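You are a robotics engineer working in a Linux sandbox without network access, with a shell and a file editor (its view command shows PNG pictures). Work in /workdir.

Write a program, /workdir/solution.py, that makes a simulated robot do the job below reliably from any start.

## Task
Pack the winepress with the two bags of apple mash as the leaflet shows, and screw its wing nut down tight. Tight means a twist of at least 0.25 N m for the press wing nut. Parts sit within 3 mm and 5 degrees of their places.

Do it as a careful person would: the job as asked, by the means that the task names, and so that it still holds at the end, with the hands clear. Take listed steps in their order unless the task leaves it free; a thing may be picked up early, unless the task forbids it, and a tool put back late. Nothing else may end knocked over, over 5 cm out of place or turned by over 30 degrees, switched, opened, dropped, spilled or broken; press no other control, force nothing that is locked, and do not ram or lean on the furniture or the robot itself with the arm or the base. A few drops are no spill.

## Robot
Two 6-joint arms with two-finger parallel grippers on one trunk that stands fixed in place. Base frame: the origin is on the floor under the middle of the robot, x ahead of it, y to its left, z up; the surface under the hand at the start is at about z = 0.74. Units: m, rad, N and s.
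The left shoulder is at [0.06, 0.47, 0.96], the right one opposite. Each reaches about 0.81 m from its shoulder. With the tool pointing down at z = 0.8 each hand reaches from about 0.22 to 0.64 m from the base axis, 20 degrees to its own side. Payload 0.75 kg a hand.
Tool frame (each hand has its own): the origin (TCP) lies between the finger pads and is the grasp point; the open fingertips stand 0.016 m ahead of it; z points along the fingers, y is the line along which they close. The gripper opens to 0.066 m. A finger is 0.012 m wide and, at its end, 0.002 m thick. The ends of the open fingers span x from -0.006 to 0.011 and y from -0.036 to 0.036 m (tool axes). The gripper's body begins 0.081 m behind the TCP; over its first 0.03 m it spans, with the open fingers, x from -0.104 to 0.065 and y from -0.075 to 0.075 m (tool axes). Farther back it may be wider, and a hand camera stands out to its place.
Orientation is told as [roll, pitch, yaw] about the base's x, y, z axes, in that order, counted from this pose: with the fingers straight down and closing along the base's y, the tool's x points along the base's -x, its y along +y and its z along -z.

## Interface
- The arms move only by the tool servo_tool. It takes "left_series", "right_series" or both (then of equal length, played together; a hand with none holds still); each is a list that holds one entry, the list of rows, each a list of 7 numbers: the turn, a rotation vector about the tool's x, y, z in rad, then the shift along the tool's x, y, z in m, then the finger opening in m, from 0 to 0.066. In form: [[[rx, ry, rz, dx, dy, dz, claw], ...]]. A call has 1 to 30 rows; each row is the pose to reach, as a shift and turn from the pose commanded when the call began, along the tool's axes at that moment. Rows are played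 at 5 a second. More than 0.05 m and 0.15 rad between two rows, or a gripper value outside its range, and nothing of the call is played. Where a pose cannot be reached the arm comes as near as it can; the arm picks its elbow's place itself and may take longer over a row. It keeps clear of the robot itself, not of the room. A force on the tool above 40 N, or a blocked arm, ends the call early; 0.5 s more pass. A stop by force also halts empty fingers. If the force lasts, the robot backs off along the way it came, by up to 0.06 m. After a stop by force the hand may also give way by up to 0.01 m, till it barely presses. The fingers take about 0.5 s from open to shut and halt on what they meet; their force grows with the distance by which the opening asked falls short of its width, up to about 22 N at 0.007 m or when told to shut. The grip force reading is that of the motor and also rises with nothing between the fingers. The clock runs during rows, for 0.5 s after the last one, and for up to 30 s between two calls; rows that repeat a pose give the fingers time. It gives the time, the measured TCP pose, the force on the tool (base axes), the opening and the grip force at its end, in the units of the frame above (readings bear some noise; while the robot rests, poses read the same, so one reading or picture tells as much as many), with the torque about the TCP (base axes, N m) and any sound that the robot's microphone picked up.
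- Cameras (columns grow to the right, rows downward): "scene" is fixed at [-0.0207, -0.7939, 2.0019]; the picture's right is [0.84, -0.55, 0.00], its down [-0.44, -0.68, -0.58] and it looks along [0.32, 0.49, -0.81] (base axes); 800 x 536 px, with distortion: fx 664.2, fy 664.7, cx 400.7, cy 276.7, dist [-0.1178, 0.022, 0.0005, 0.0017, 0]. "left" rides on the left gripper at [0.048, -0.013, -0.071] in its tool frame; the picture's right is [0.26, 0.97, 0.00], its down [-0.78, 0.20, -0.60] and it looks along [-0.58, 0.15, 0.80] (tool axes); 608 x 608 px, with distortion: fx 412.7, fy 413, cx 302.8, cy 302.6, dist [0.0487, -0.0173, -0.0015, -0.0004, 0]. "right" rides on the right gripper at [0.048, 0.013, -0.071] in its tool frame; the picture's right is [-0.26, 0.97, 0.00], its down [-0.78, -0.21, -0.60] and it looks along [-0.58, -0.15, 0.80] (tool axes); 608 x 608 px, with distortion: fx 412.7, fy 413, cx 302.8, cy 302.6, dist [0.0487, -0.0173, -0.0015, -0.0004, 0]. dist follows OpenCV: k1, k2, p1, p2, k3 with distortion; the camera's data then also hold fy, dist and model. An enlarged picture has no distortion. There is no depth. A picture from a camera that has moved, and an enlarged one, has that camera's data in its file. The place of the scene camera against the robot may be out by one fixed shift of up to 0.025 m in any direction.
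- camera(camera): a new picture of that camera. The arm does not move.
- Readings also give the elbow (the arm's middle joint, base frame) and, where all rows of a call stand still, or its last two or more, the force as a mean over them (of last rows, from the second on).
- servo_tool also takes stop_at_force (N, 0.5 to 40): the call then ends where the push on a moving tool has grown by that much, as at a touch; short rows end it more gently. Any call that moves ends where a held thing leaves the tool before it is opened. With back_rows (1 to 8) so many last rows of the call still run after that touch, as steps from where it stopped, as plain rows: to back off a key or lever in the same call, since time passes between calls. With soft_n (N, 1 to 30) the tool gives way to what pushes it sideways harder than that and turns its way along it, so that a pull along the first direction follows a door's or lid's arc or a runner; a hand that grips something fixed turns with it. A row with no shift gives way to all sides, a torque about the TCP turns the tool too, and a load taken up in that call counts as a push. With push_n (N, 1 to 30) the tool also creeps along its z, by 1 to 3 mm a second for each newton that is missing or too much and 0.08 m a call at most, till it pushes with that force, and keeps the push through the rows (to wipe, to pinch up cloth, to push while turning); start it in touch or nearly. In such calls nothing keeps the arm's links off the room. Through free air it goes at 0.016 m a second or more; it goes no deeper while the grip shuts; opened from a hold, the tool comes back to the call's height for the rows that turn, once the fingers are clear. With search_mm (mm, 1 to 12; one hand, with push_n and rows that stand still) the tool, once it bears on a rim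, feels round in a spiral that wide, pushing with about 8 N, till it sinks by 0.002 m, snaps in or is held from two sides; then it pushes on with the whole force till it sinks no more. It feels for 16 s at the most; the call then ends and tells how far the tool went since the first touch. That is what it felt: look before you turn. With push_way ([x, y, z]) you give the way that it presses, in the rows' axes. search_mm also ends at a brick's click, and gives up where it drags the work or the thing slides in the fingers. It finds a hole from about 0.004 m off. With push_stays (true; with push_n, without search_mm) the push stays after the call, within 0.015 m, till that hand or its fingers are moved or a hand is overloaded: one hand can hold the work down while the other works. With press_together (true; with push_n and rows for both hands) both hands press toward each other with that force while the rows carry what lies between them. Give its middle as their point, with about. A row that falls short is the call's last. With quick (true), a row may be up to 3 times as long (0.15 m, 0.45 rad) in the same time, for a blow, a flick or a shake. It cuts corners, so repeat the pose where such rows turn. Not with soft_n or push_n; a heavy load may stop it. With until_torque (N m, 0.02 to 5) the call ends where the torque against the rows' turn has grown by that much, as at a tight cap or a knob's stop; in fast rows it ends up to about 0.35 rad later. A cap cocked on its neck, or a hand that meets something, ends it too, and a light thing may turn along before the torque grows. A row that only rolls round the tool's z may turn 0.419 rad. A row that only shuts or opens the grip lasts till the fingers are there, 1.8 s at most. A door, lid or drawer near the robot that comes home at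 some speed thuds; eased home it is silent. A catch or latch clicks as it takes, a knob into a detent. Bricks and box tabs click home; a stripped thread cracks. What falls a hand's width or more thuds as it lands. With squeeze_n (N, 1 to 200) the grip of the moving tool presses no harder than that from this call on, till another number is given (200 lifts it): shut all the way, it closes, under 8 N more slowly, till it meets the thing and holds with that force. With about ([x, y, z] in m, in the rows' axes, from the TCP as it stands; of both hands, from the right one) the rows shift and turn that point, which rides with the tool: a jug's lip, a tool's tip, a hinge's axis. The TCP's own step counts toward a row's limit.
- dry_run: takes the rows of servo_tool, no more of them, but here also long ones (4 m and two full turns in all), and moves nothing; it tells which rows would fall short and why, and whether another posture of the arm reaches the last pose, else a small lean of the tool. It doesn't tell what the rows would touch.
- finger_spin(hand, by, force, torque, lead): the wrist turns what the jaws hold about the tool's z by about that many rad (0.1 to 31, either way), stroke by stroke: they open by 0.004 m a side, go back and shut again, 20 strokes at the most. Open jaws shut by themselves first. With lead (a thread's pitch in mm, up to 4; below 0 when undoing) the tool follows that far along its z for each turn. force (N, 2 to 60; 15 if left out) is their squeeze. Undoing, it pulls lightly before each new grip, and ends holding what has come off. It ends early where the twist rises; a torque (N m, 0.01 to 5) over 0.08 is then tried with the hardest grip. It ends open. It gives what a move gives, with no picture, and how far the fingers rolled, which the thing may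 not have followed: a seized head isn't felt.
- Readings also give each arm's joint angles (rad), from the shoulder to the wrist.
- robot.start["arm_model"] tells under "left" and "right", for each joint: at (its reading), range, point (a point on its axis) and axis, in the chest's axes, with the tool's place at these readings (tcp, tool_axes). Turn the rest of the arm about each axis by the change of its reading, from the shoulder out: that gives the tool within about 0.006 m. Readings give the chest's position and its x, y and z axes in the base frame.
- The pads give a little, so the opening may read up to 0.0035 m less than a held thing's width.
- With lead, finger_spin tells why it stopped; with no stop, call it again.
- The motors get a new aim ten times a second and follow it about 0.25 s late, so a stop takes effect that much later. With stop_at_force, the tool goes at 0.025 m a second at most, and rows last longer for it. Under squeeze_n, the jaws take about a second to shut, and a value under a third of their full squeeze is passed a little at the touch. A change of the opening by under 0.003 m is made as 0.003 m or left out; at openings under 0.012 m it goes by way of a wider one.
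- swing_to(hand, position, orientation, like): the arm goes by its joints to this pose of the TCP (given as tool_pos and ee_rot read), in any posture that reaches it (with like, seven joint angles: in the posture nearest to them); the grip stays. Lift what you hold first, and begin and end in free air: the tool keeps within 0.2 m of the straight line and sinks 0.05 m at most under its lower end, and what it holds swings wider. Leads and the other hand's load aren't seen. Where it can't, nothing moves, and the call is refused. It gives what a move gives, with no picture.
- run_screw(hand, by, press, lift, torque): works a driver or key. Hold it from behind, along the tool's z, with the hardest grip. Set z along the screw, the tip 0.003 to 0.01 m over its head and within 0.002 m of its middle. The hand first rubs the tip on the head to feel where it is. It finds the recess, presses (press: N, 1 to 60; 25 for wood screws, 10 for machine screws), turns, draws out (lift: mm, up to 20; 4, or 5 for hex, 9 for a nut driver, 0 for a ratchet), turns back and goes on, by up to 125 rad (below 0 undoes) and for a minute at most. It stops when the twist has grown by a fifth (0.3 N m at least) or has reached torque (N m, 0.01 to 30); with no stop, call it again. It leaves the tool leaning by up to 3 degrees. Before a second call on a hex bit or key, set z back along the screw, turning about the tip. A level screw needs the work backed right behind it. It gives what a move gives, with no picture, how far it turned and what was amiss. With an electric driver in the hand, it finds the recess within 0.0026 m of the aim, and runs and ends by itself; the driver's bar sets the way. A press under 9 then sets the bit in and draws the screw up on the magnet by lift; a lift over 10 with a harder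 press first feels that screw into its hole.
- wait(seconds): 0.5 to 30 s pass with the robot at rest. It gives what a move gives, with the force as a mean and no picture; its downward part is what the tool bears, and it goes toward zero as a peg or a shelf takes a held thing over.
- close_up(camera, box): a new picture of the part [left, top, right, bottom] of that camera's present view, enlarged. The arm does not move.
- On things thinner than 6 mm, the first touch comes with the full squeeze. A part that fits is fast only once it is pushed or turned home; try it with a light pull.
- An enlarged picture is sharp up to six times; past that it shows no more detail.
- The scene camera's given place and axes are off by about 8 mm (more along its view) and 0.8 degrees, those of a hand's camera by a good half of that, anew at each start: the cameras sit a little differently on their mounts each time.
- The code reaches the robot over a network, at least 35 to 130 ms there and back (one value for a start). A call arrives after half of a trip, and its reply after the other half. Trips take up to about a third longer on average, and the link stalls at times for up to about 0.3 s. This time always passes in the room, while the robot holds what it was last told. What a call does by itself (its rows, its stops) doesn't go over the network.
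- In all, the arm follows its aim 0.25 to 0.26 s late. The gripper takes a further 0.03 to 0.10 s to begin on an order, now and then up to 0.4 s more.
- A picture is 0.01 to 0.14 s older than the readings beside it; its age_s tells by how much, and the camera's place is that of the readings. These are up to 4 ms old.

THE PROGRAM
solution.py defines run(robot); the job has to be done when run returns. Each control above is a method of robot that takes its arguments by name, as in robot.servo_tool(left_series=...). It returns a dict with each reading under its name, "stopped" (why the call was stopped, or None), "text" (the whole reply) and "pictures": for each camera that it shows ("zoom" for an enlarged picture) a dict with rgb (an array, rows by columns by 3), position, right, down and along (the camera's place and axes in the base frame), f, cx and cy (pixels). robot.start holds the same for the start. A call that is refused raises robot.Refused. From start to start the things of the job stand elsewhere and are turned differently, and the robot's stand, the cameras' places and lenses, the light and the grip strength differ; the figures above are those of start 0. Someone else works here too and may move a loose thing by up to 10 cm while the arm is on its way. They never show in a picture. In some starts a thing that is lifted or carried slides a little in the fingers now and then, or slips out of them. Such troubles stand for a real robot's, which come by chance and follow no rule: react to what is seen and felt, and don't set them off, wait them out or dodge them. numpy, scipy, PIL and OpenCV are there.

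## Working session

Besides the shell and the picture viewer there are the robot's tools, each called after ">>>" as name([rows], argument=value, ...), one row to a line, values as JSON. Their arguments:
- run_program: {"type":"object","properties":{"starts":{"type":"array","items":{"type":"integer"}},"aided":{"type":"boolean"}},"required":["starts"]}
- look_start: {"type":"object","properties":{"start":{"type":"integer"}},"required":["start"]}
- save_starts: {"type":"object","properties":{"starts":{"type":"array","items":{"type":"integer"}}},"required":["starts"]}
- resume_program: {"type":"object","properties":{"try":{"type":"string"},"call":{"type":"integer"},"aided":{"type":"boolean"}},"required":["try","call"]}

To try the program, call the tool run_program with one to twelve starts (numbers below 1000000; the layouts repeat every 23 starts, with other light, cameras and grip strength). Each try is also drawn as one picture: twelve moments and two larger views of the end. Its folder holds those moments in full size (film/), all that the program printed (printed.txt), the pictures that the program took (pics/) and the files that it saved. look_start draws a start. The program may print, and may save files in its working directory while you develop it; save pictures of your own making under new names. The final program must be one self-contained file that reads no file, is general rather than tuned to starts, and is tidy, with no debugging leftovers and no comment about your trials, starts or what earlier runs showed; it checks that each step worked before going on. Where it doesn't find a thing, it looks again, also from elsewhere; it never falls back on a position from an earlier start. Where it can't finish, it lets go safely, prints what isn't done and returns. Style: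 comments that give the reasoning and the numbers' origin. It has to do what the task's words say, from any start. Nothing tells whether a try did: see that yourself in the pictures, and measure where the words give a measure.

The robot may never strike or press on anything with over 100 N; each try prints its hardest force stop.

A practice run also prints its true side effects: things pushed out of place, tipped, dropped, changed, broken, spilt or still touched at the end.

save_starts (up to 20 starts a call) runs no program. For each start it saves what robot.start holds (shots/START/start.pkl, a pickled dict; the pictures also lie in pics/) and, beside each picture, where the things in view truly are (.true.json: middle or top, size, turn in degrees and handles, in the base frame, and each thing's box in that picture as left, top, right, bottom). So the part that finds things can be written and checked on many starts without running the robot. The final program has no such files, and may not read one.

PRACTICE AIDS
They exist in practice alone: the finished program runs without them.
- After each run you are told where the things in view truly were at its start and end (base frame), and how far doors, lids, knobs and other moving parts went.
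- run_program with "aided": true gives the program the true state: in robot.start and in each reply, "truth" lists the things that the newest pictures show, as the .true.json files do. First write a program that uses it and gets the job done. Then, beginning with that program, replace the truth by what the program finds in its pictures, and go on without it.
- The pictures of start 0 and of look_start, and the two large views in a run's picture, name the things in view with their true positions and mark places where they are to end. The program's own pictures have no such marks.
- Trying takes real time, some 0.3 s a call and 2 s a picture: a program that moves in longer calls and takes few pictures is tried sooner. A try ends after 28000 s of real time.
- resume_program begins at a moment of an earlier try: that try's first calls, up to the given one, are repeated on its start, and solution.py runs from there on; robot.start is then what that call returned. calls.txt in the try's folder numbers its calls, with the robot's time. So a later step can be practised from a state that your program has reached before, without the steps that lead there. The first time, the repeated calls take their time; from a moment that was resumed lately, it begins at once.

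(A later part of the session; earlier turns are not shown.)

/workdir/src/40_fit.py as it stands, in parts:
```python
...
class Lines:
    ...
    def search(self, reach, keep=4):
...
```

>>> run_program(starts=[20,21,22,299,300,301,302,303,304,305,306,307])

```text
start 20: the program ran to its end; ended at 3122 s after 2116 calls; force stops 0; side effects: none; picture: runs/054_start20/film.png
truly, at the start (base frame, m): apple mash bag middle [0.435, 0.287, 0.774], turned 141.0 degrees; basket half middle [0.646, 0.371, 0.785], turned 141.0 degrees; locking pin middle [0.299, -0.093, 0.768], turned -56.0 degrees; press board middle [0.459, 0.447, 0.755], turned -77.0 degrees; press block middle [0.35, -0.29, 0.751], turned -72.0 degrees; press block middle [0.355, -0.401, 0.751], turned -179.0 degrees; apple mash bag middle [0.554, 0.163, 0.774], turned -108.0 degrees; basket half middle [0.59, -0.155, 0.785], turned -74.0 degrees; locking pin middle [0.328, -0.136, 0.768], turned -56.0 degrees; press board middle [0.308, 0.196, 0.755], turned -96.0 degrees; press block middle [0.573, -0.297, 0.751], turned -143.0 degrees; press block middle [0.461, -0.429, 0.751], turned 124.0 degrees; press wing nut middle [0.453, -0.192, 0.757], turned -95.0 degrees; pin holder middle [0.314, -0.114, 0.755], turned -56.0 degrees
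truly, at the end (base frame, m): apple mash bag middle [0.42, 0.05, 0.838], turned 90.0 degrees; basket half middle [0.415, 0.05, 0.841], turned 90.0 degrees; locking pin middle [0.45, 0.125, 0.884], turned -89.0 degrees; press board middle [0.479, 0.05, 0.887], turned -90.0 degrees; press block middle [0.421, 0.049, 0.935], turned 90.0 degrees; press block middle [0.449, 0.021, 0.913], turned 0.0 degrees; apple mash bag middle [0.482, 0.052, 0.838], turned -89.0 degrees; basket half middle [0.485, 0.05, 0.841], turned -90.0 degrees; locking pin middle [0.45, -0.025, 0.884], turned -89.0 degrees; press board middle [0.422, 0.051, 0.887], turned 90.0 degrees; press block middle [0.479, 0.051, 0.935], turned -89.0 degrees; press block middle [0.45, 0.078, 0.913], turned 180.0 degrees; press wing nut middle [0.45, 0.05, 0.963], turned -117.0 degrees; pin holder middle [0.314, -0.114, 0.755], turned -57.0 degrees
Trying again: the right arm was stopped: stopped in row 7 (right hand): the held thing left the tool; the commanded pose is now the measured one.
Trying again: no hand gets at a pin.
The wing nut is tight, at about 0.60 N m.

start 21: the program ran to its end; ended at 1910 s after 1277 calls; force stops 0; side effects: none; picture: runs/054_start21/film.png
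truly, at the start (base frame, m): apple mash bag middle [0.349, 0.061, 0.774], turned 107.0 degrees; basket half middle [0.541, 0.02, 0.785], turned 166.0 degrees; locking pin middle [0.378, -0.268, 0.768], turned -87.0 degrees; press board middle [0.375, 0.208, 0.755], turned -44.0 degrees; press block middle [0.343, -0.625, 0.751], turned 69.0 degrees; press block middle [0.363, -0.423, 0.751], turned 90.0 degrees; apple mash bag middle [0.366, -0.07, 0.774], turned -60.0 degrees; basket half middle [0.626, -0.386, 0.785], turned 92.0 degrees; locking pin middle [0.381, -0.32, 0.768], turned -87.0 degrees; press board middle [0.629, 0.211, 0.755], turned -161.0 degrees; press block middle [0.447, -0.631, 0.751], turned -7.0 degrees; press block middle [0.429, -0.484, 0.751], turned 59.0 degrees; press wing nut middle [0.498, -0.348, 0.757], turned -106.0 degrees; pin holder middle [0.379, -0.294, 0.755], turned -87.0 degrees
truly, at the end (base frame, m): apple mash bag middle [0.469, -0.149, 0.838], turned 90.0 degrees; basket half middle [0.535, -0.149, 0.841], turned -90.0 degrees; locking pin middle [0.499, -0.225, 0.884], turned -90.0 degrees; press board middle [0.471, -0.149, 0.887], turned 90.0 degrees; press block middle [0.528, -0.15, 0.935], turned 90.0 degrees; press block middle [0.5, -0.178, 0.913], turned 179.0 degrees; basket half middle [0.464, -0.15, 0.841], turned 90.0 degrees; locking pin middle [0.499, -0.075, 0.884], turned 90.0 degrees; press board middle [0.529, -0.15, 0.887], turned -90.0 degrees; press block middle [0.473, -0.151, 0.935], turned -89.0 degrees; press block middle [0.501, -0.122, 0.913], turned -1.0 degrees; press wing nut middle [0.5, -0.15, 0.963], turned 43.0 degrees
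The wing nut is tight, at about 0.40 N m.

start 22: the program ran to its end; ended at 2084 s after 1444 calls; force stops 0; side effects: none; picture: runs/054_start22/film.png
truly, at the start (base frame, m): apple mash bag middle [0.34, -0.109, 0.774], turned 135.0 degrees; basket half middle [0.724, 0.146, 0.785], turned -116.0 degrees; locking pin middle [0.395, -0.346, 0.768], turned -59.0 degrees; press board middle [0.398, 0.016, 0.755], turned 38.0 degrees; press block middle [0.314, -0.407, 0.751], turned 97.0 degrees; press block middle [0.423, -0.548, 0.751], turned 17.0 degrees; apple mash bag middle [0.58, -0.038, 0.774], turned -155.0 degrees; basket half middle [0.595, -0.259, 0.785], turned -132.0 degrees; locking pin middle [0.422, -0.391, 0.768], turned -59.0 degrees; press board middle [0.412, 0.166, 0.755], turned -81.0 degrees; press block middle [0.369, -0.257, 0.751], turned 163.0 degrees; press block middle [0.702, -0.528, 0.751], turned -82.0 degrees; press wing nut middle [0.554, -0.404, 0.757], turned 177.0 degrees; pin holder middle [0.408, -0.369, 0.755], turned -59.0 degrees
truly, at the end (base frame, m): apple mash bag middle [0.531, -0.149, 0.838], turned -91.0 degrees; basket half middle [0.465, -0.15, 0.841], turned 90.0 degrees; locking pin middle [0.5, -0.225, 0.884], turned 91.0 degrees; press board middle [0.471, -0.15, 0.887], turned 90.0 degrees; press block middle [0.5, -0.177, 0.913], turned 0.0 degrees; press block middle [0.501, -0.122, 0.913], turned 180.0 degrees; apple mash bag middle [0.469, -0.15, 0.838], turned 90.0 degrees; basket half middle [0.536, -0.149, 0.841], turned -91.0 degrees; locking pin middle [0.502, -0.074, 0.884], turned 92.0 degrees; press board middle [0.529, -0.15, 0.887], turned -90.0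 degrees; press block middle [0.471, -0.15, 0.935], turned -89.0 degrees; press block middle [0.528, -0.149, 0.935], turned 91.0 degrees; press wing nut middle [0.5, -0.15, 0.963], turned -131.0 degrees
Trying again: the right arm was stopped: stopped in row 1 (right hand): the held thing left the tool; the commanded pose is now the measured one.
The wing nut is tight, at about 0.45 N m.

start 299: the program ran to its end; ended at 2059 s after 1450 calls; force stops 0; side effects: none; picture: runs/054_start299/film.png
truly, at the start (base frame, m): apple mash bag middle [0.354, 0.063, 0.774], turned 133.0 degrees; basket half middle [0.536, 0.263, 0.785], turned 139.0 degrees; locking pin middle [0.407, -0.336, 0.768], turned -101.0 degrees; press board middle [0.366, 0.344, 0.755], turned -150.0 degrees; press block middle [0.33, -0.373, 0.751], turned -104.0 degrees; press block middle [0.508, -0.301, 0.751], turned -154.0 degrees; apple mash bag middle [0.468, 0.05, 0.774], turned 68.0 degrees; basket half middle [0.691, -0.431, 0.785], turned 94.0 degrees; locking pin middle [0.397, -0.387, 0.768], turned -101.0 degrees; press board middle [0.358, 0.204, 0.755], turned 5.0 degrees; press block middle [0.582, -0.215, 0.751], turned -136.0 degrees; press block middle [0.686, -0.282, 0.751], turned 172.0 degrees; press wing nut middle [0.341, -0.118, 0.757], turned -118.0 degrees; pin holder middle [0.402, -0.361, 0.755], turned -101.0 degrees
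truly, at the end (base frame, m): basket half middle [0.537, -0.1, 0.841], turned -90.0 degrees; locking pin middle [0.501, -0.175, 0.884], turned 89.0 degrees; press board middle [0.529, -0.1, 0.887], turned -90.0 degrees; press block middle [0.5, -0.072, 0.913], turned -1.0 degrees; press block middle [0.472, -0.1, 0.935], turned 90.0 degrees; apple mash bag middle [0.469, -0.1, 0.838], turned 90.0 degrees; basket half middle [0.466, -0.099, 0.841], turned 90.0 degrees; locking pin middle [0.501, -0.024, 0.884], turned 93.0 degrees; press board middle [0.472, -0.1, 0.887], turned 90.0 degrees; press block middle [0.528, -0.099, 0.935], turned -89.0 degrees; press block middle [0.501, -0.128, 0.913], turned 179.0 degrees; press wing nut middle [0.5, -0.1, 0.963], turned -133.0 degrees
Trying again: the basket half is not where it was.
The wing nut is tight, at about 0.49 N m.

start 300: the program ran to its end; ended at 1766 s after 1158 calls; force stops 0; side effects: none; picture: runs/054_start300/film.png
truly, at the start (base frame, m): apple mash bag middle [0.346, 0.088, 0.774], turned 105.0 degrees; basket half middle [0.637, 0.295, 0.785], turned 75.0 degrees; locking pin middle [0.321, -0.141, 0.768], turned -74.0 degrees; press board middle [0.337, 0.264, 0.755], turned -51.0 degrees; press block middle [0.313, -0.429, 0.751], turned -124.0 degrees; press block middle [0.586, -0.325, 0.751], turned -85.0 degrees; apple mash bag middle [0.54, 0.122, 0.774], turned -48.0 degrees; basket half middle [0.597, -0.14, 0.785], turned 73.0 degrees; locking pin middle [0.335, -0.191, 0.768], turned -74.0 degrees; press board middle [0.462, 0.316, 0.755], turned -68.0 degrees; press block middle [0.47, -0.283, 0.751], turned -1.0 degrees; press block middle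 [0.506, -0.381, 0.751], turned 98.0 degrees; press wing nut middle [0.452, -0.201, 0.757], turned 20.0 degrees; pin holder middle [0.328, -0.166, 0.755], turned -74.0 degrees
truly, at the end (base frame, m): apple mash bag middle [0.42, -0.05, 0.838], turned 90.0 degrees; basket half middle [0.485, -0.05, 0.841], turned -90.0 degrees; locking pin middle [0.45, -0.125, 0.884], turned -89.0 degrees; press board middle [0.421, -0.049, 0.887], turned 90.0 degrees; press block middle [0.45, -0.021, 0.913], turned 0.0 degrees; press block middle [0.477, -0.049, 0.935], turned -89.0 degrees; basket half middle [0.414, -0.05, 0.841], turned 90.0 degrees; locking pin middle [0.449, 0.026, 0.884], turned -89.0 degrees; press board middle [0.479, -0.051, 0.887], turned -90.0 degrees; press block middle [0.422, -0.051, 0.935], turned -89.0 degrees; press block middle [0.45, -0.078, 0.913], turned 0.0 degrees; press wing nut middle [0.45, -0.05, 0.963], turned 64.0 degrees; pin holder middle [0.328, -0.167, 0.755], turned -74.0 degrees
The wing nut is tight, at about 0.41 N m.

start 301: the program ran to its end; ended at 2357 s after 1597 calls; force stops 0; side effects: none; picture: runs/054_start301/film.png
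truly, at the start (base frame, m): apple mash bag middle [0.369, 0.16, 0.774], turned 29.0 degrees; basket half middle [0.498, 0.111, 0.785], turned -101.0 degrees; locking pin middle [0.343, -0.222, 0.768], turned -129.0 degrees; press board middle [0.326, 0.361, 0.755], turned 140.0 degrees; press block middle [0.508, -0.498, 0.751], turned 20.0 degrees; press block middle [0.444, -0.413, 0.751], turned -107.0 degrees; apple mash bag middle [0.296, -0.098, 0.774], turned 75.0 degrees; basket half middle [0.585, -0.157, 0.785], turned 86.0 degrees; locking pin middle [0.31, -0.262, 0.768], turned -129.0 degrees; press board middle [0.538, 0.361, 0.755], turned 130.0 degrees; press block middle [0.309, -0.393, 0.751], turned -65.0 degrees; press block middle [0.621, -0.413, 0.751], turned 55.0 degrees; press wing nut middle [0.573, -0.297, 0.757], turned -176.0 degrees; pin holder middle [0.327, -0.242, 0.755], turned -129.0 degrees
truly, at the end (base frame, m): apple mash bag middle [0.421, -0.1, 0.838], turned -92.0 degrees; basket half middle [0.485, -0.099, 0.841], turned -90.0 degrees; locking pin middle [0.451, -0.024, 0.884], turned 91.0 degrees; press board middle [0.48, -0.1, 0.887], turned -90.0 degrees; press block middle [0.422, -0.099, 0.935], turned -90.0 degrees; press block middle [0.45, -0.126, 0.913], turned 179.0 degrees; apple mash bag middle [0.481, -0.099, 0.838], turned -89.0 degrees; basket half middle [0.416, -0.099, 0.841], turned 90.0 degrees; locking pin middle [0.451, -0.175, 0.884], turned -87.0 degrees; press board middle [0.422, -0.1, 0.887], turned 90.0 degrees; press block middle [0.452, -0.071, 0.913], turned 180.0 degrees; press block middle [0.478, -0.099, 0.935], turned 91.0 degrees; press wing nut middle [0.45, -0.1, 0.963],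 turned -138.0 degrees; pin holder middle [0.326, -0.239, 0.755], turned -131.0 degrees
Trying again: the left arm was stopped: stopped in row 6 (left hand): the held thing left the tool; the commanded pose is now the measured one.
Trying again: the left arm was stopped: stopped in row 4 (left hand): the held thing left the tool; the commanded pose is now the measured one.
Trying again: the basket half keeps catching on its way in.
The wing nut is tight, at about 0.44 N m.

start 302: the program ran to its end; ended at 2022 s after 1327 calls; force stops 0; side effects: none; picture: runs/054_start302/film.png
truly, at the start (base frame, m): apple mash bag middle [0.602, 0.038, 0.774], turned 142.0 degrees; basket half middle [0.687, 0.254, 0.785], turned -19.0 degrees; locking pin middle [0.381, -0.305, 0.768], turned -72.0 degrees; press board middle [0.45, 0.258, 0.755], turned 169.0 degrees; press block middle [0.306, -0.361, 0.751], turned 86.0 degrees; press block middle [0.509, -0.523, 0.751], turned -176.0 degrees; apple mash bag middle [0.348, -0.115, 0.774], turned 72.0 degrees; basket half middle [0.609, -0.215, 0.785], turned -91.0 degrees; locking pin middle [0.397, -0.355, 0.768], turned -72.0 degrees; press board middle [0.372, 0.089, 0.755], turned 74.0 degrees; press block middle [0.42, -0.464, 0.751], turned 175.0 degrees; press block middle [0.654, -0.386, 0.751], turned -112.0 degrees; press wing nut middle [0.507, -0.305, 0.757], turned -98.0 degrees; pin holder middle [0.389, -0.33, 0.755], turned -72.0 degrees
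truly, at the end (base frame, m): basket half middle [0.465, -0.101, 0.841], turned 90.0 degrees; locking pin middle [0.499, -0.025, 0.884], turned 90.0 degrees; press board middle [0.529, -0.1, 0.887], turned -90.0 degrees; press block middle [0.5, -0.128, 0.913], turned 179.0 degrees; press block middle [0.472, -0.1, 0.935], turned 90.0 degrees; apple mash bag middle [0.469, -0.1, 0.838], turned 91.0 degrees; basket half middle [0.535, -0.1, 0.841], turned -90.0 degrees; locking pin middle [0.5, -0.176, 0.884], turned 91.0 degrees; press board middle [0.471, -0.1, 0.887], turned 90.0 degrees; press block middle [0.501, -0.072, 0.913], turned -3.0 degrees; press block middle [0.528, -0.099, 0.935], turned -89.0 degrees; press wing nut middle [0.5, -0.1, 0.963], turned -139.0 degrees
Trying again: the right arm was stopped: stopped in row 6 (right hand): the held thing left the tool; the commanded pose is now the measured one.
The wing nut is tight, at about 0.42 N m.

start 303: the program ran to its end; ended at 1799 s after 1209 calls; force stops 0; side effects: none; picture: runs/054_start303/film.png
truly, at the start (base frame, m): apple mash bag middle [0.337, 0.039, 0.774], turned 159.0 degrees; basket half middle [0.589, -0.053, 0.785], turned -66.0 degrees; locking pin middle [0.331, -0.259, 0.768], turned -107.0 degrees; press board middle [0.545, 0.103, 0.755], turned -23.0 degrees; press block middle [0.51, -0.582, 0.751], turned 40.0 degrees; press block middle [0.647, -0.42, 0.751], turned -102.0 degrees; apple mash bag middle [0.287, 0.211, 0.774], turned -90.0 degrees; basket half middle [0.55, -0.395, 0.785], turned 90.0 degrees; locking pin middle [0.316, -0.308, 0.768], turned -107.0 degrees; press board middle [0.568, 0.245, 0.755], turned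 71.0 degrees; press block middle [0.376, -0.544, 0.751], turned -84.0 degrees; press block middle [0.307, -0.468, 0.751], turned 53.0 degrees; press wing nut middle [0.459, -0.325, 0.757], turned 79.0 degrees; pin holder middle [0.323, -0.284, 0.755], turned -107.0 degrees
truly, at the end (base frame, m): basket half middle [0.485, -0.15, 0.841], turned -90.0 degrees; locking pin middle [0.45, -0.226, 0.884], turned -91.0 degrees; press board middle [0.48, -0.15, 0.887], turned -90.0 degrees; press block middle [0.422, -0.151, 0.935], turned -89.0 degrees; press block middle [0.479, -0.149, 0.935], turned -89.0 degrees; basket half middle [0.415, -0.15, 0.841], turned 90.0 degrees; locking pin middle [0.45, -0.075, 0.884], turned 89.0 degrees; press board middle [0.421, -0.15, 0.887], turned 90.0 degrees; press block middle [0.45, -0.122, 0.913], turned 180.0 degrees; press block middle [0.451, -0.178, 0.913], turned 180.0 degrees; press wing nut middle [0.45, -0.15, 0.963], turned -116.0 degrees; pin holder middle [0.323, -0.284, 0.755], turned -107.0 degrees
The wing nut is tight, at about 0.42 N m.

start 304: the program ran to its end; ended at 1982 s after 1325 calls; force stops 0; side effects: none; picture: runs/054_start304/film.png
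truly, at the start (base frame, m): apple mash bag middle [0.393, 0.115, 0.774], turned -157.0 degrees; basket half middle [0.508, 0.254, 0.785], turned 29.0 degrees; locking pin middle [0.342, -0.1, 0.768], turned -81.0 degrees; press board middle [0.351, 0.393, 0.755], turned 140.0 degrees; press block middle [0.323, -0.421, 0.751], turned -102.0 degrees; press block middle [0.407, -0.398, 0.751], turned 16.0 degrees; apple mash bag middle [0.34, 0.214, 0.774], turned 166.0 degrees; basket half middle [0.622, -0.002, 0.785], turned -97.0 degrees; locking pin middle [0.35, -0.151, 0.768], turned -81.0 degrees; press board middle [0.646, 0.406, 0.755], turned 113.0 degrees; press block middle [0.443, -0.288, 0.751], turned 180.0 degrees; press block middle [0.563, -0.431, 0.751], turned 127.0 degrees; press wing nut middle [0.729, -0.328, 0.757], turned 75.0 degrees; pin holder middle [0.346, -0.125, 0.755], turned -81.0 degrees
truly, at the end (base frame, m): basket half middle [0.465, 0.0, 0.841], turned 91.0 degrees; locking pin middle [0.499, 0.075, 0.884], turned -90.0 degrees; press board middle [0.528, -0.001, 0.887], turned -90.0 degrees; press block middle [0.499, -0.028, 0.913], turned 179.0 degrees; press block middle [0.528, 0.001, 0.935], turned 91.0 degrees; apple mash bag middle [0.47, 0.001, 0.838], turned 90.0 degrees; basket half middle [0.535, 0.0, 0.841], turned -89.0 degrees; locking pin middle [0.5, -0.075, 0.884], turned 91.0 degrees; press board middle [0.471, 0.0, 0.887], turned 89.0 degrees; press block middle [0.471, 0.0, 0.935], turned 90.0 degrees; press block middle [0.501, 0.028, 0.913], turned 177.0 degrees; press wing nut middle [0.5, 0.0, 0.963], turned 42.0 degrees; pin holder middle [0.346, -0.125, 0.755], turned -81.0 degrees
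Trying again: the right arm was stopped: stopped in row 7 (right hand): the arm was blocked; the commanded pose is now the measured one.
The wing nut is tight, at about 0.40 N m.

start 305: the program ran to its end; ended at 2410 s after 1538 calls; force stops 0; side effects: none; picture: runs/054_start305/film.png
truly, at the start (base frame, m): apple mash bag middle [0.412, -0.059, 0.774], turned -4.0 degrees; basket half middle [0.569, 0.131, 0.785], turned 74.0 degrees; locking pin middle [0.405, -0.207, 0.768], turned -102.0 degrees; press board middle [0.392, 0.067, 0.755], turned -95.0 degrees; press block middle [0.369, -0.35, 0.751], turned -110.0 degrees; press block middle [0.716, -0.208, 0.751], turned -120.0 degrees; apple mash bag middle [0.713, 0.318, 0.774], turned -169.0 degrees; basket half middle [0.574, -0.441, 0.785], turned 91.0 degrees; locking pin middle [0.395, -0.258, 0.768], turned -102.0 degrees; press board middle [0.433, 0.247, 0.755], turned -170.0 degrees; press block middle [0.486, -0.532, 0.751], turned -101.0 degrees; press block middle [0.452, -0.406, 0.751], turned -139.0 degrees; press wing nut middle [0.54, -0.233, 0.757], turned -179.0 degrees; pin holder middle [0.4, -0.233, 0.755], turned -102.0 degrees
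truly, at the end (base frame, m): apple mash bag middle [0.52, -0.1, 0.838], turned 89.0 degrees; basket half middle [0.585, -0.1, 0.841], turned -90.0 degrees; locking pin middle [0.551, -0.176, 0.884], turned -88.0 degrees; press board middle [0.521, -0.1, 0.887], turned 90.0 degrees; press block middle [0.55, -0.128, 0.913], turned -1.0 degrees; press block middle [0.577, -0.1, 0.935], turned -91.0 degrees; apple mash bag middle [0.581, -0.1, 0.838], turned -90.0 degrees; basket half middle [0.515, -0.101, 0.841], turned 90.0 degrees; locking pin middle [0.551, -0.025, 0.884], turned 92.0 degrees; press board middle [0.579, -0.101, 0.887], turned -90.0 degrees; press block middle [0.55, -0.072, 0.913], turned 179.0 degrees; press block middle [0.522, -0.1, 0.935], turned 91.0 degrees; press wing nut middle [0.55, -0.1, 0.963], turned -164.0 degrees
Trying again: the bag is not where it was.
Trying again: the right arm was stopped: stopped in row 6 (right hand): the held thing left the tool; the commanded pose is now the measured one.
The wing nut is tight, at about 0.41 N m.

start 306: the program ran to its end; ended at 1977 s after 1235 calls; force stops 0; side effects: none; picture: runs/054_start306/film.png
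truly, at the start (base frame, m): apple mash bag middle [0.316, -0.009, 0.774], turned 1.0 degrees; basket half middle [0.571, 0.132, 0.785], turned 164.0 degrees; locking pin middle [0.315, -0.27, 0.768], turned -113.0 degrees; press board middle [0.413, 0.328, 0.755], turned -90.0 degrees; press block middle [0.335, -0.614, 0.751], turned -105.0 degrees; press block middle [0.538, -0.604, 0.751], turned -43.0 degrees; apple mash bag middle [0.393, 0.055, 0.774], turned 180.0 degrees; basket half middle [0.575, -0.293, 0.785], turned 41.0 degrees; locking pin middle [0.295, -0.318, 0.768], turned -113.0 degrees; press board middle [0.343, 0.167, 0.755], turned 143.0 degrees; press block middle [0.297, -0.476, 0.751], turned 157.0 degrees; press block middle [0.597, -0.505, 0.751], turned 139.0 degrees; press wing nut middle [0.429, -0.354, 0.757], turned -85.0 degrees; pin holder middle [0.305, -0.294, 0.755], turned -113.0 degrees
truly, at the end (base frame, m): apple mash bag middle [0.42, -0.15, 0.838], turned 90.0 degrees; basket half middle [0.415, -0.15, 0.841], turned 90.0 degrees; locking pin middle [0.451, -0.225, 0.884], turned 90.0 degrees; press board middle [0.42, -0.15, 0.887], turned 90.0 degrees; press block middle [0.45, -0.177, 0.913], turned 179.0 degrees; press block middle [0.423, -0.151, 0.935], turned 91.0 degrees; apple mash bag middle [0.481, -0.151, 0.838], turned -90.0 degrees; basket half middle [0.486, -0.149, 0.841], turned -90.0 degrees; locking pin middle [0.45, -0.074, 0.884], turned 91.0 degrees; press board middle [0.479, -0.15, 0.887], turned -90.0 degrees; press block middle [0.451, -0.121, 0.913], turned 0.0 degrees; press block middle [0.477, -0.149, 0.935], turned -89.0 degrees; press wing nut middle [0.45, -0.15, 0.963], turned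 74.0 degrees; pin holder middle [0.305, -0.294, 0.755], turned -113.0 degrees
Trying again: the bag is not where it was.
The wing nut is tight, at about 0.41 N m.

start 307: the program ran to its end; ended at 2229 s after 1410 calls; force stops 0; side effects: none; picture: runs/054_start307/film.png
truly, at the start (base frame, m): apple mash bag middle [0.461, 0.085, 0.774], turned 71.0 degrees; basket half middle [0.625, 0.012, 0.785], turned 105.0 degrees; locking pin middle [0.375, -0.301, 0.768], turned -102.0 degrees; press board middle [0.353, 0.212, 0.755], turned -91.0 degrees; press block middle [0.294, -0.379, 0.751], turned -87.0 degrees; press block middle [0.378, -0.549, 0.751], turned -116.0 degrees; apple mash bag middle [0.378, -0.225, 0.774], turned -11.0 degrees; basket half middle [0.63, -0.568, 0.785], turned -166.0 degrees; locking pin middle [0.364, -0.352, 0.768], turned -102.0 degrees; press board middle [0.577, 0.275, 0.755], turned 109.0 degrees; press block middle [0.412, -0.448, 0.751], turned 154.0 degrees; press block middle [0.639, -0.31, 0.751], turned 49.0 degrees; press wing nut middle [0.468, -0.334, 0.757], turned 90.0 degrees; pin holder middle [0.37, -0.327, 0.755], turned -102.0 degrees
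truly, at the end (base frame, m): apple mash bag middle [0.469, -0.151, 0.838], turned 91.0 degrees; basket half middle [0.464, -0.15, 0.841], turned 91.0 degrees; locking pin middle [0.499, -0.074, 0.884], turned 91.0 degrees; press board middle [0.472, -0.15, 0.887], turned 89.0 degrees; press block middle [0.528, -0.149, 0.935], turned 90.0 degrees; press block middle [0.5, -0.177, 0.913], turned 180.0 degrees; apple mash bag middle [0.531, -0.15, 0.838], turned -90.0 degrees; basket half middle [0.534, -0.149, 0.841], turned -90.0 degrees; locking pin middle [0.5, -0.225, 0.884], turned 92.0 degrees; press board middle [0.529, -0.149, 0.887], turned -91.0 degrees; press block middle [0.5, -0.122, 0.913], turned -2.0 degrees; press block middle [0.472, -0.15, 0.935], turned 90.0 degrees; press wing nut middle [0.5, -0.15, 0.963], turned 43.0 degrees
Trying again: the board is not where it was.
Trying again: the right arm was stopped: stopped in row 5 (right hand): the held thing left the tool; the commanded pose is now the measured one.
The wing nut is tight, at about 0.43 N m.
```

View /workdir/runs/054_start301/film.png

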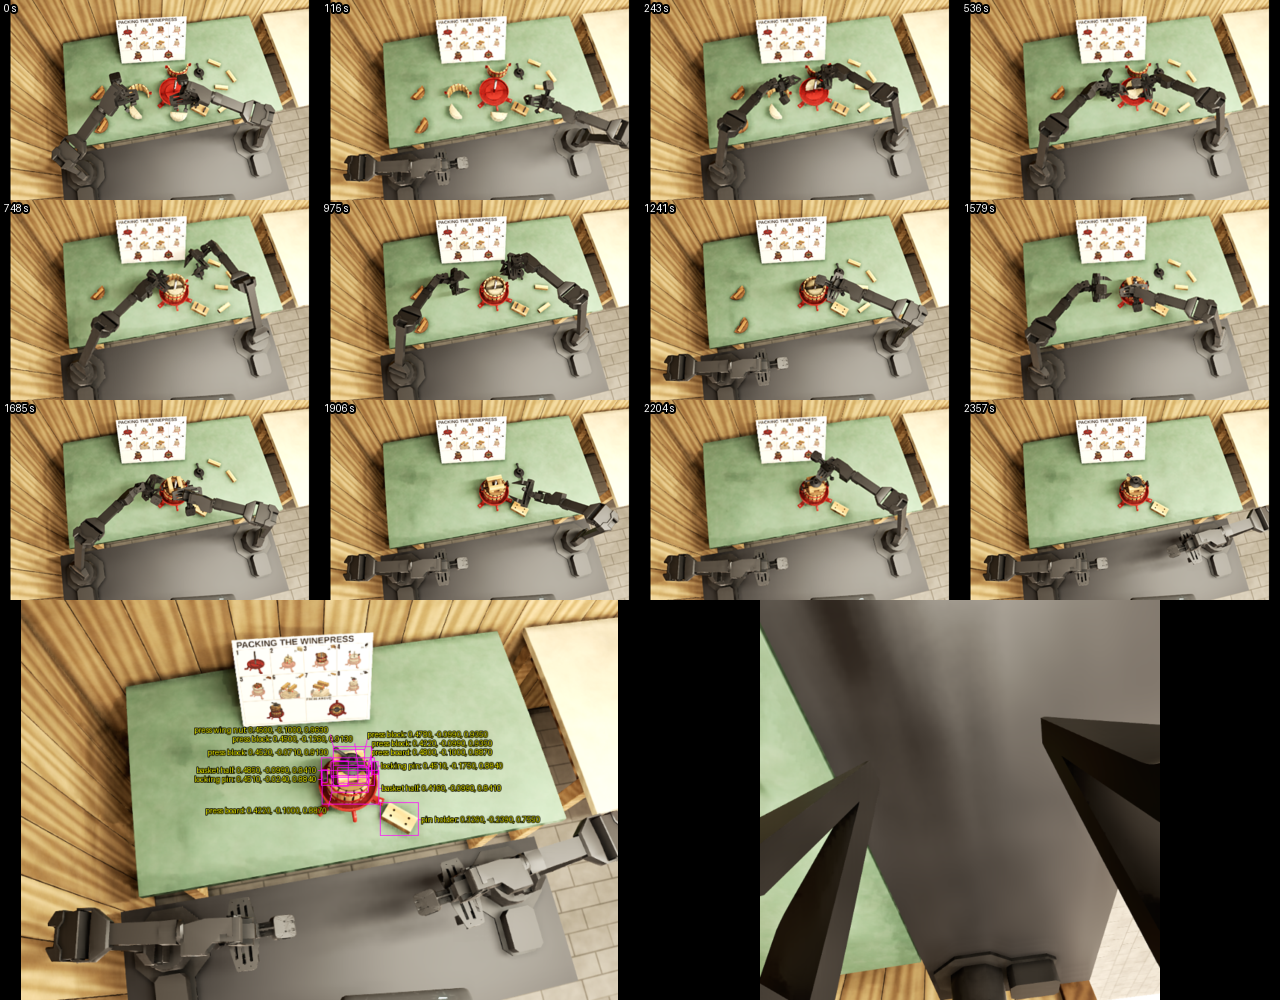

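```bash
cd /workdir; ls runs/054_start301 | head; ls runs/054_start301/pics | wc -l; ls runs/054_start301/pics | head -30 | tr '\n' ' '; cat shots/1019/pics/*scene*.true.json 2>/dev/null | head -c 1500
```

```text
calls.txt
film
film.png
pics
printed.txt
solution.py
968
000_left.json 000_left.png 000_right.json 000_right.png 000_scene.json 000_scene.png 006_scene.json 006_scene.png 007_zoom.json 007_zoom.png 008_zoom.json 008_zoom.png 009_zoom.json 009_zoom.png 010_zoom.json 010_zoom.png 013_left.json 013_left.png 015_left.json 015_left.png 017_left.json 017_left.png 020_left.json 020_left.png 023_left.json 023_left.png 025_left.json 025_left.png 030_left.json 030_left.png {"time_s": 0.0, "things": [{"name": "apple mash bag", "centre": [0.316, -0.009, 0.774], "size": [0.105, 0.044, 0.068], "yaw": 1.0, "tilt": 0, "foot_top_z": [0.74, 0.808], "box": [356, 306, 375, 351]}, {"name": "basket half", "centre": [0.571, 0.132, 0.785], "size": [0.165, 0.064, 0.09], "yaw": 164.0, "tilt": 0, "foot_top_z": [0.74, 0.83], "box": [309, 171, 357, 235]}, {"name": "locking pin", "centre": [0.315, -0.27, 0.768], "size": [0.008, 0.032, 0.044], "yaw": -113.0, "tilt": 0, "foot_top_z": [0.746, 0.79]}, {"name": "press board", "centre": [0.413, 0.328, 0.755], "size": [0.11, 0.053, 0.03], "yaw": -90.0, "tilt": 0, "foot_top_z": [0.74, 0.77], "box": [245, 264, 265, 271]}, {"name": "press block", "centre": [0.335, -0.614, 0.751], "size": [0.085, 0.024, 0.022], "yaw": -105.0, "tilt": 0, "foot_top_z": [0.74, 0.762], "box": [601, 375, 640, 405]}, {"name": "press block", "centre": [0.538, -0.604, 0.751], "size": [0.085, 0.024, 0.022], "yaw": -43.0, "tilt": 0, "foot_top_z": [0.74, 0.762], "box": [613, 293, 649, 321]}, {"name": "apple mash bag", "centre": [0.393, 0.055, 0.774], "size": [0.105, 0.044, 0.068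], "yaw": 180.0, "tilt": 0, "foot_top_z": [0.74, 0.808], "box": [333, 263, 359, 309]}, {"name": "basket half", "centre": [0.575, -0.293, 0.785], "size": [0.165, 0.064, 0.09], "yaw": 41.0, "tilt": 0, "foot_top_z": [0.74, 0.83], "box": [495, 214, 543, 280]}, {"name": "locking pin", "centre": [0.295, -0.318, 0.768], "size": [0.008, 0.032, 0.044], "yaw": -113.0, "tilt": 0, "foot_top
```

```bash
cd /workdir && python3 - <<'E'
import glob,re,cv2,numpy as np
calls={int(l.split()[0]):l.split()[1] for l in open('runs/054_start301/calls.txt') if l[0].isdigit()}
fs=sorted(glob.glob('runs/054_start301/pics/*.png'),key=lambda f:int(re.search(r'/(\d+)_',f)[1]))
sel=[f for f in fs if 140<=int(re.search(r'/(\d+)_',f)[1])<=380 and 'scene' not in f]
print(len(sel))
sel=sel[::max(1,len(sel)//48)][:48]
tiles=[]
for f in sel:
    im=cv2.resize(cv2.imread(f),(200,200),interpolation=cv2.INTER_AREA)
    n=int(re.search(r'/(\d+)_',f)[1])
    cv2.putText(im,f.split('/')[-1][:-4]+' '+calls.get(n,''),(2,12),0,0.4,(0,0,255),1)
    tiles.append(im)
while len(tiles)%8: tiles.append(tiles[0]*0)
cv2.imwrite('/tmp/sheet.png',np.vstack([np.hstack(tiles[i:i+8]) for i in range(0,len(tiles),8)]))
E
```

```text
0Traceback (most recent call last):
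  File "<stdin>", line 14, in <module>
    return _nx.concatenate(arrs, 0, dtype=dtype, casting=casting)
           ~~~~~~~~~~~~~~~^^^^^^^^^^^^^^^^^^^^^^^^^^^^^^^^^^^^^^^
ValueError: need at least one array to concatenate
```

View /tmp/sheet.png

```text
The path /tmp/sheet.png does not exist. Please provide a valid path.
```

```bash
cd /workdir && ls runs/054_start301/pics/*.png | sed 's/.*\///' | sort -n | tr '\n' ' ' | cut -c1-3000; head -3 runs/054_start301/calls.txt
```

```text
000_left.png 000_right.png 000_scene.png 006_scene.png 007_zoom.png 008_zoom.png 009_zoom.png 010_zoom.png 013_left.png 015_left.png 017_left.png 020_left.png 023_left.png 025_left.png 030_left.png 032_left.png 036_left.png 040_right.png 042_right.png 045_right.png 049_right.png 052_right.png 057_right.png 060_right.png 064_right.png 068_right.png 072_scene.png 074_right.png 080_right.png 087_right.png 090_right.png 102_right.png 103_left.png 106_right.png 107_left.png 114_right.png 115_left.png 121_right.png 122_left.png 129_right.png 130_left.png 136_right.png 137_left.png 144_right.png 145_left.png 151_right.png 152_left.png 155_right.png 156_left.png 163_right.png 164_left.png 170_right.png 171_left.png 178_right.png 179_left.png 185_right.png 186_left.png 189_right.png 190_left.png 192_right.png 193_left.png 194_scene.png 201_left.png 207_left.png 210_left.png 214_left.png 216_left.png 218_left.png 224_left.png 225_right.png 236_scene.png 237_zoom.png 238_zoom.png 239_zoom.png 240_zoom.png 243_right.png 248_right.png 252_right.png 257_right.png 259_right.png 261_right.png 262_scene.png 265_left.png 268_left.png 270_left.png 273_left.png 281_scene.png 282_zoom.png 283_zoom.png 284_zoom.png 285_zoom.png 288_left.png 290_left.png 292_left.png 293_scene.png 296_right.png 298_right.png 304_right.png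 314_right.png 317_right.png 322_right.png 323_scene.png 326_right.png 329_right.png 331_right.png 334_right.png 340_right.png 341_left.png 344_right.png 345_left.png 351_right.png 352_left.png 354_right.png 355_left.png 361_right.png 362_left.png 365_right.png 366_left.png 373_right.png 374_left.png 380_right.png 381_left.png 384_right.png 385_left.png 387_right.png 388_left.png 389_scene.png 393_right.png 395_right.png 397_right.png 398_scene.png 401_right.png 407_right.png 409_right.png 412_right.png 418_right.png 419_left.png 422_right.png 423_left.png 429_right.png 430_left.png 436_right.png 437_left.png 442_right.png 443_left.png 449_right.png 450_left.png 452_right.png 453_left.png 456_right.png 457_left.png 460_right.png 461_left.png 462_scene.png 467_left.png 473_left.png 478_left.png 481_left.png 488_left.png 489_right.png 495_left.png 496_right.png 502_left.png 503_right.png 509_left.png 510_right.png 512_left.png 513_right.png 517_left.png 518_right.png 524_left.png 525_right.png 531_left.png 532_right.png 536_left.png 537_right.png 539_left.png 540_right.png 544_left.png 545_right.png 551_left.png 552_right.png 559_left.png 560_right.png 567_left.png 576_left.png 581_left.png 585_scene.png 586_zoom.png 587_zoom.png 588_zoom.png 589_zoom.png 590_scene.png 592_left.png 595_left.png 601_left.png 605_left.png 615_left.png 616_right.png 619_left.png 620_right.png 626_left.png 627_right.png 633_left.png 634_right.png 640_left.png 641_right.png 647_left.png 648_right.png 654_left.png 655_right.png 657_left.png 658_right.png 665_left.png 666_right.png 669_left.png 670_right.png 672_left.png 673_right.png 674_scene.png 679_right.png 682_right.png 6
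1 0.9 s swing_to
2 5.0 s servo_tool
3 5.8 s swing_to
```

```bash
cd /workdir && python3 - <<'E'
import glob,re,cv2,numpy as np
sel='210_left 214_left 216_left 224_left 225_right 237_zoom 257_right 259_right 268_left 270_left 288_left 296_right 304_right 317_right 329_right 331_right 384_right 385_left 393_right 397_right'.split()
tiles=[]
for f in sel:
    im=cv2.resize(cv2.imread(f'runs/054_start301/pics/{f}.png'),(300,300),interpolation=cv2.INTER_AREA)
    cv2.putText(im,f,(2,12),0,0.45,(0,0,255),1)
    tiles.append(im)
cv2.imwrite('/tmp/sheet.png',np.vstack([np.hstack(tiles[i:i+5]) for i in range(0,len(tiles),5)]))
E
```

```text
(no output)
```

View /tmp/sheet.png

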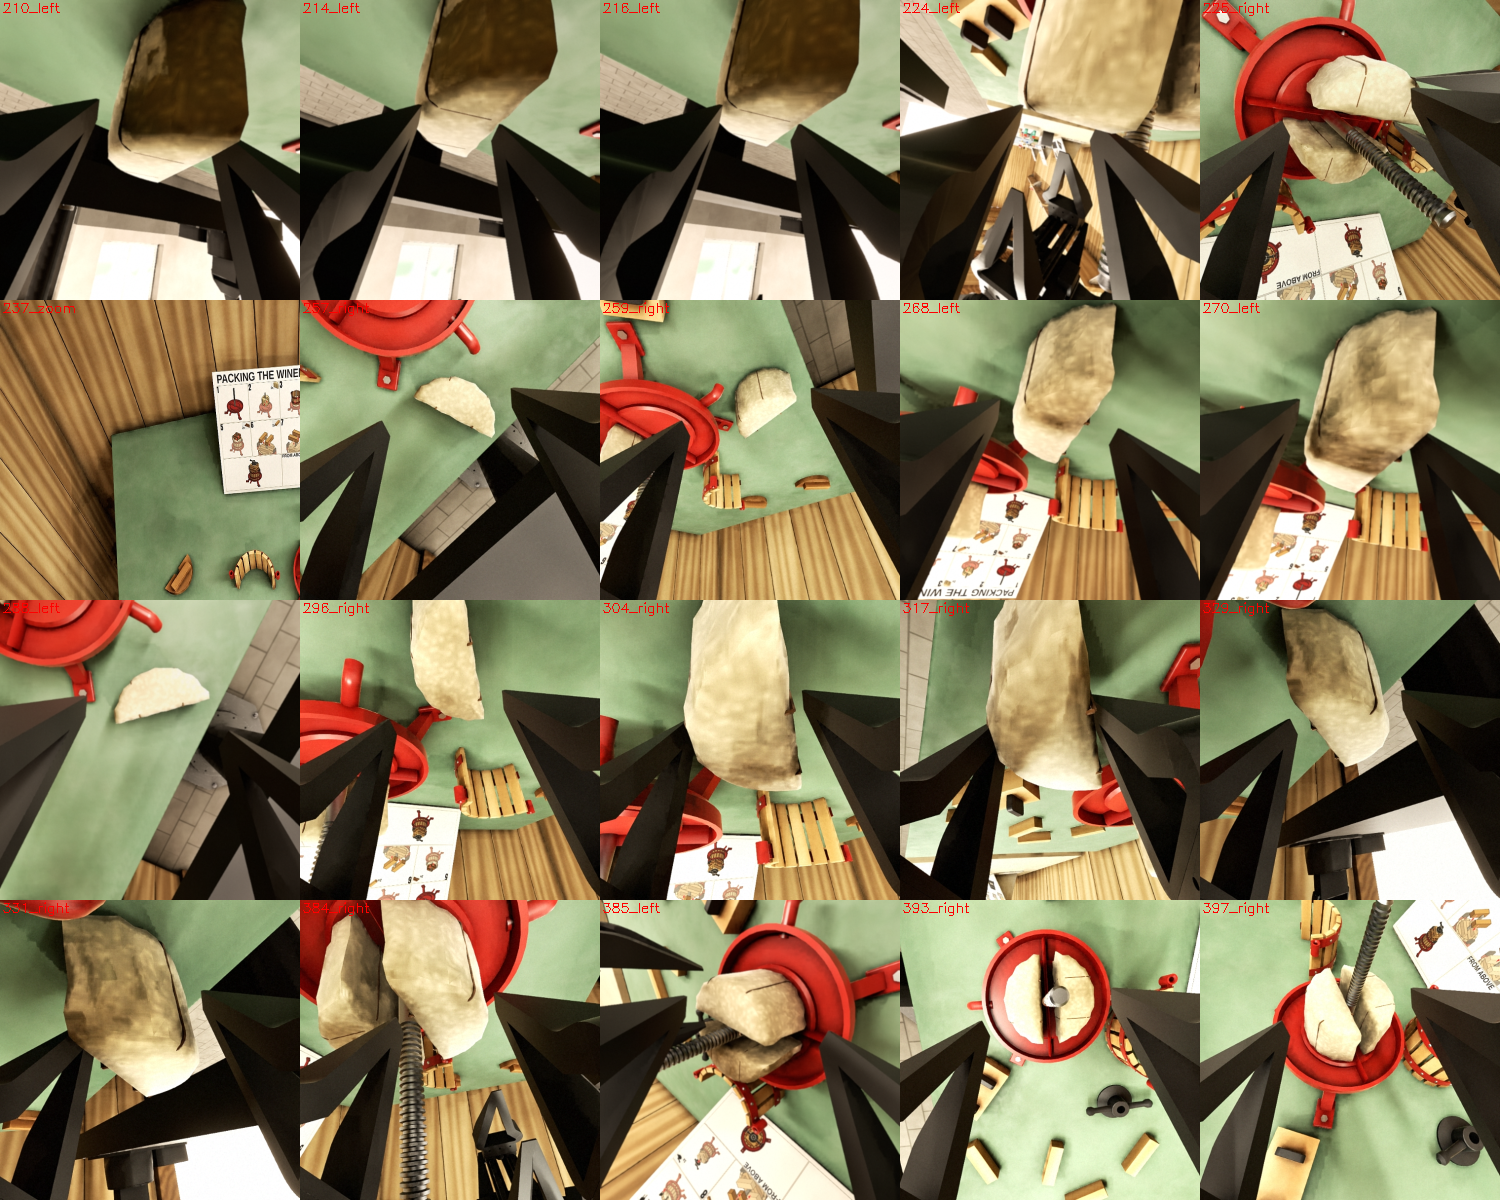

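```bash
cd /workdir && cat dev/hook.py | cut -c1-220 | sed -n '1,124p;141,260p' | grep -n -i -E "exam_|flip|16100|13800|def run|pickle|inject" ; cat dev/off.py; cat src/35_view.py | sed -n 1,125p
```

```text
4:import pickle, time, json, os, traceback
7:_PP = pickle.load(open('/workdir/dev/presses.pkl', 'rb'))
89:    if views: cv2.imwrite('e%04d.jpg' % _D.n, tile([v.rgb[..., ::-1].clip(0, 255).astype(np.uint8) for v in views], 3)); _dump('exam_%d.pkl' % _D.calls, (b, views, spot, _D.truth))
143:_INJECT = float(open('/workdir/dev/inject.txt').read()) * (2300 <= _START < 4600); _luck = np.random.default_rng(_START + 1000); _dropped = set()
152:    note('INJECT', arm.load.kind.name, arm.tool()[:3, 3], 'above table %.0f' % (low / MM))
160:        if _luck.random() < _INJECT: _drop(b, arm, goal)
238:def flip_over(robot):
# offline: load src + hook, restore a checkpoint
import os,sys,glob,time
os.environ['OPENBLAS_NUM_THREADS']='1'
os.makedirs('/tmp/off_start0',exist_ok=True); os.chdir('/tmp/off_start0')
for f in sorted(glob.glob('/workdir/src/*.py'))+['/workdir/dev/hook.py']: exec(compile(open(f).read(),f,'exec'))
class _Fake:
    start={}; Refused=Exception
def load(run,call): return restore(glob.glob('/workdir/runs/%s*/state_%d.pkl'%(run,call))[0],_Fake())
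def desc(kind,k):
    g=kind.grasps[k]; return 'site%s z%s x%s'%((apply(g,PAD)/MM).round(),g[:3,2].round(2),g[:3,0].round(1))


# ---------------------------------------------------------------- pictures

# Per colour class, at five levels of log brightness: its usual log(R/G) and log(G/B), and how common it is;
# then how widely its log(R/G) scatters. The logs are of the values plus 8, which tames the grain in the dark.
LEVELS = (3.0, 4.0, 4.7, 5.3, 5.55)
PALETTE = {GREEN: ((-.17, -.17, -.17, -.10, -.04), (.33, .32, .27, .19, .05), (.1, .6, 2., 2., 1.), 0.75),
           RED: ((1.85, 1.5, 1.05, .65, .6), (.15, .28, .21, .10, .10), (2., 2., 2., .3, .0), 3.0),
           WOOD: ((.50, .39, .31, .14, .04), (.80, .68, .53, .34, .15), (.3, .7, 1., 1.5, 1.5), 1.1),
           BROWN: ((.68, .52, .42, .26, .18), (.85, .69, .57, .44, .35), (.3, 1., 1.2, .4, .1), 1.1),
           CLOTH: ((.18, .14, .11, .08, .03), (.45, .36, .29, .19, .06), (.0, .1, .7, 1.5, 1.5), 1.0),
           PAPER: ((.08, .08, .07, .05, .01), (.08, .08, .08, .05, .01), (.0, .0, .3, 1.2, 1.2), 1.0),
           BLACK: ((.10, .08, .05, .04, .02), (.13, .09, .05, .02, .01), (1.5, 1.5, .7, .1, .1), 1.0)}


def colour_table():
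    """The chance of each colour class for every RGB value, in steps of 4."""
    logs = np.log(np.indices((64, 64, 64), np.float32) * 4 + 9.5)
    bright = logs.mean(0)
    spread = np.interp(bright, LEVELS, (0.16, 0.09, 0.065, 0.05, 0.04))
    density = np.full((64, 64, 64, OTHER + 1), 2e-3, np.float32)
    for colour, (red, yellow, common, wider) in PALETTE.items():
        red, yellow, common = (np.interp(bright, LEVELS, row) for row in (red, yellow, common))
        miss = ((logs[0] - logs[1] - red) / wider) ** 2 + ((logs[1] - logs[2] - yellow) / 1.25) ** 2
        density[..., colour] += common * np.exp(-0.5 * miss / spread ** 2)
    return density / density.sum(-1, keepdims=True)


COLOURS = colour_table()
# Pale wood, brown wood, cloth and paper shade into one another, and black iron shines white in
# places. So a pixel of one class (row) counts in part for another (column).
ALIKE = np.eye(OTHER + 1, dtype=np.float32)
ALIKE[WOOD, BROWN] = ALIKE[BROWN, WOOD] = 0.7
ALIKE[WOOD, CLOTH] = ALIKE[CLOTH, WOOD] = ALIKE[CLOTH, PAPER] = ALIKE[PAPER, CLOTH] = 0.6
ALIKE[PAPER, BLACK] = ALIKE[PAPER, WOOD] = ALIKE[BLACK, PAPER] = 0.4


def colour_chances(rgb):
    index = rgb.astype(np.uint8) >> 2
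    return COLOURS[index[..., 0], index[..., 1], index[..., 2]]


class View:
    """One picture, freed of lens distortion, and the camera that took it."""

    def __init__(self, picture, camera):
        self.focal, self.centre = picture["f"], np.array([picture["cx"], picture["cy"]])
        self.camera, self.gain = camera, 1.0        # gain: pixels to a millimetre where it matters
        self.blockers, self.riders = [], []         # parts of the robot in the room, and on the camera
        rgb = np.asarray(picture["rgb"], np.uint8)
        self.size = np.array(rgb.shape[1::-1])
        if picture.get("dist") is not None:
            lens, plain = (np.array([[self.focal, 0, self.centre[0]], [0, fy, self.centre[1]], [0, 0, 1]])
                           for fy in (picture.get("fy", self.focal), self.focal))
            maps = cv2.initUndistortRectifyMap(lens, np.array(picture["dist"], float), None, plain,
                                               tuple(self.size), cv2.CV_32FC1)
            rgb = cv2.remap(rgb, *maps, cv2.INTER_CUBIC, borderMode=cv2.BORDER_REPLICATE)
        self.rgb = cv2.GaussianBlur(rgb.astype(np.float32), (0, 0), 0.7)

    @property
    def hiders(self):
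        return self.blockers + [Body(b.shape, self.camera.pose @ b.pose) for b in self.riders]

    def flatten(self, seen):
        return seen[..., :2] / np.maximum(seen[..., 2:], 1e-3) * self.focal + self.centre

    def project(self, points):
        return self.flatten(apply(inv(self.camera.pose), points))

    def rays(self, pixels):
        plane = (np.asarray(pixels, float) - self.centre) / self.focal
        return unit(np.concatenate([plane, np.ones_like(plane[..., :1])], -1)) @ self.camera.pose[:3, :3].T

    def on_level(self, pixels, height):
        origin, rays = self.camera.pose[:3, 3], self.rays(pixels)
        return origin + rays * (height - origin[2]) / np.minimum(rays[..., 2:], -1e-3)

    def grid(self, stride):
        return np.stack(np.meshgrid(*(np.arange(0, n, stride) for n in self.size)), -1)

    def inside(self, pixels, margin=0):
        return ((pixels >= margin) & (pixels <= self.size - 1 - margin)).all(-1)


def stated_pose(picture):
    return pose(picture["position"], square([picture[k] for k in ("right", "down", "along")]))


def work_spots(spacing):
    """A grid on the table's level, as far as the hands work."""
    return np.stack(np.meshgrid(np.arange(0.22, 0.8, spacing), np.arange(-0.6, 0.6, spacing), TABLE), -1).reshape(-1, 3)


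def colour_cast(picture):
    """The factors by which a camera shows its channels too strongly, told by the colour of the work top.
    Asking for more green than purple leaves out the robot, the press and the leaflet."""
    view = View(picture, Node(stated_pose(picture)))
    pixels = view.project(work_spots(5 * MM))
    u, v = pixels[view.inside(pixels)].astype(int).T
    logs = np.log(view.rgb[v, u] + 8)
    red, yellow = -np.diff(logs).T
    usual_red, usual_yellow = (np.interp(logs.mean(1), LEVELS, row) for row in PALETTE[GREEN][:2])
    misses = np.c_[red - usual_red, 0 * red, usual_yellow - yellow][(yellow - red > 0.18) & (logs.mean(1) > LEVELS[1])]
    return np.exp(np.median(misses, 0) if len(misses) > 100 else np.zeros(3)).astype(np.float32)


def without_cast(rgb, cast):
    """A channel that the camera has clipped was stronger than it reads. Only pale wood, cloth and paper
    are that bright, and in the palette their red exceeds green by about 0.4 of what green exceeds blue."""
    plain = (rgb + np.float32(8)) / cast - 8
    pale = plain[..., 1:2] + (plain[..., 1:2] - plain[..., 2:]) * np.float32((0.4, 0, 0))
    return np.where(rgb > 250, np.maximum(plain, pale), plain).clip(0, 255).round()


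def stitched(whole, tiles, camera):
    """One view at twice the size, with enlarged pictures of the same camera pasted in."""
    view = View(whole, camera)
    view.rgb = cv2.resize(view.rgb, None, fx=2, fy=2, interpolation=cv2.INTER_LINEAR)
    view.focal, view.centre, view.size = 2 * view.focal, 2 * view.centre + 0.5, 2 * view.size
    for tile in (View(picture, camera) for picture in tiles):
        scale = view.focal / tile.focal
        cv2.warpAffine(tile.rgb, np.c_[scale * np.eye(2), view.centre - scale * tile.centre], tuple(view.size),
                       view.rgb, borderMode=cv2.BORDER_TRANSPARENT)
    return view
```

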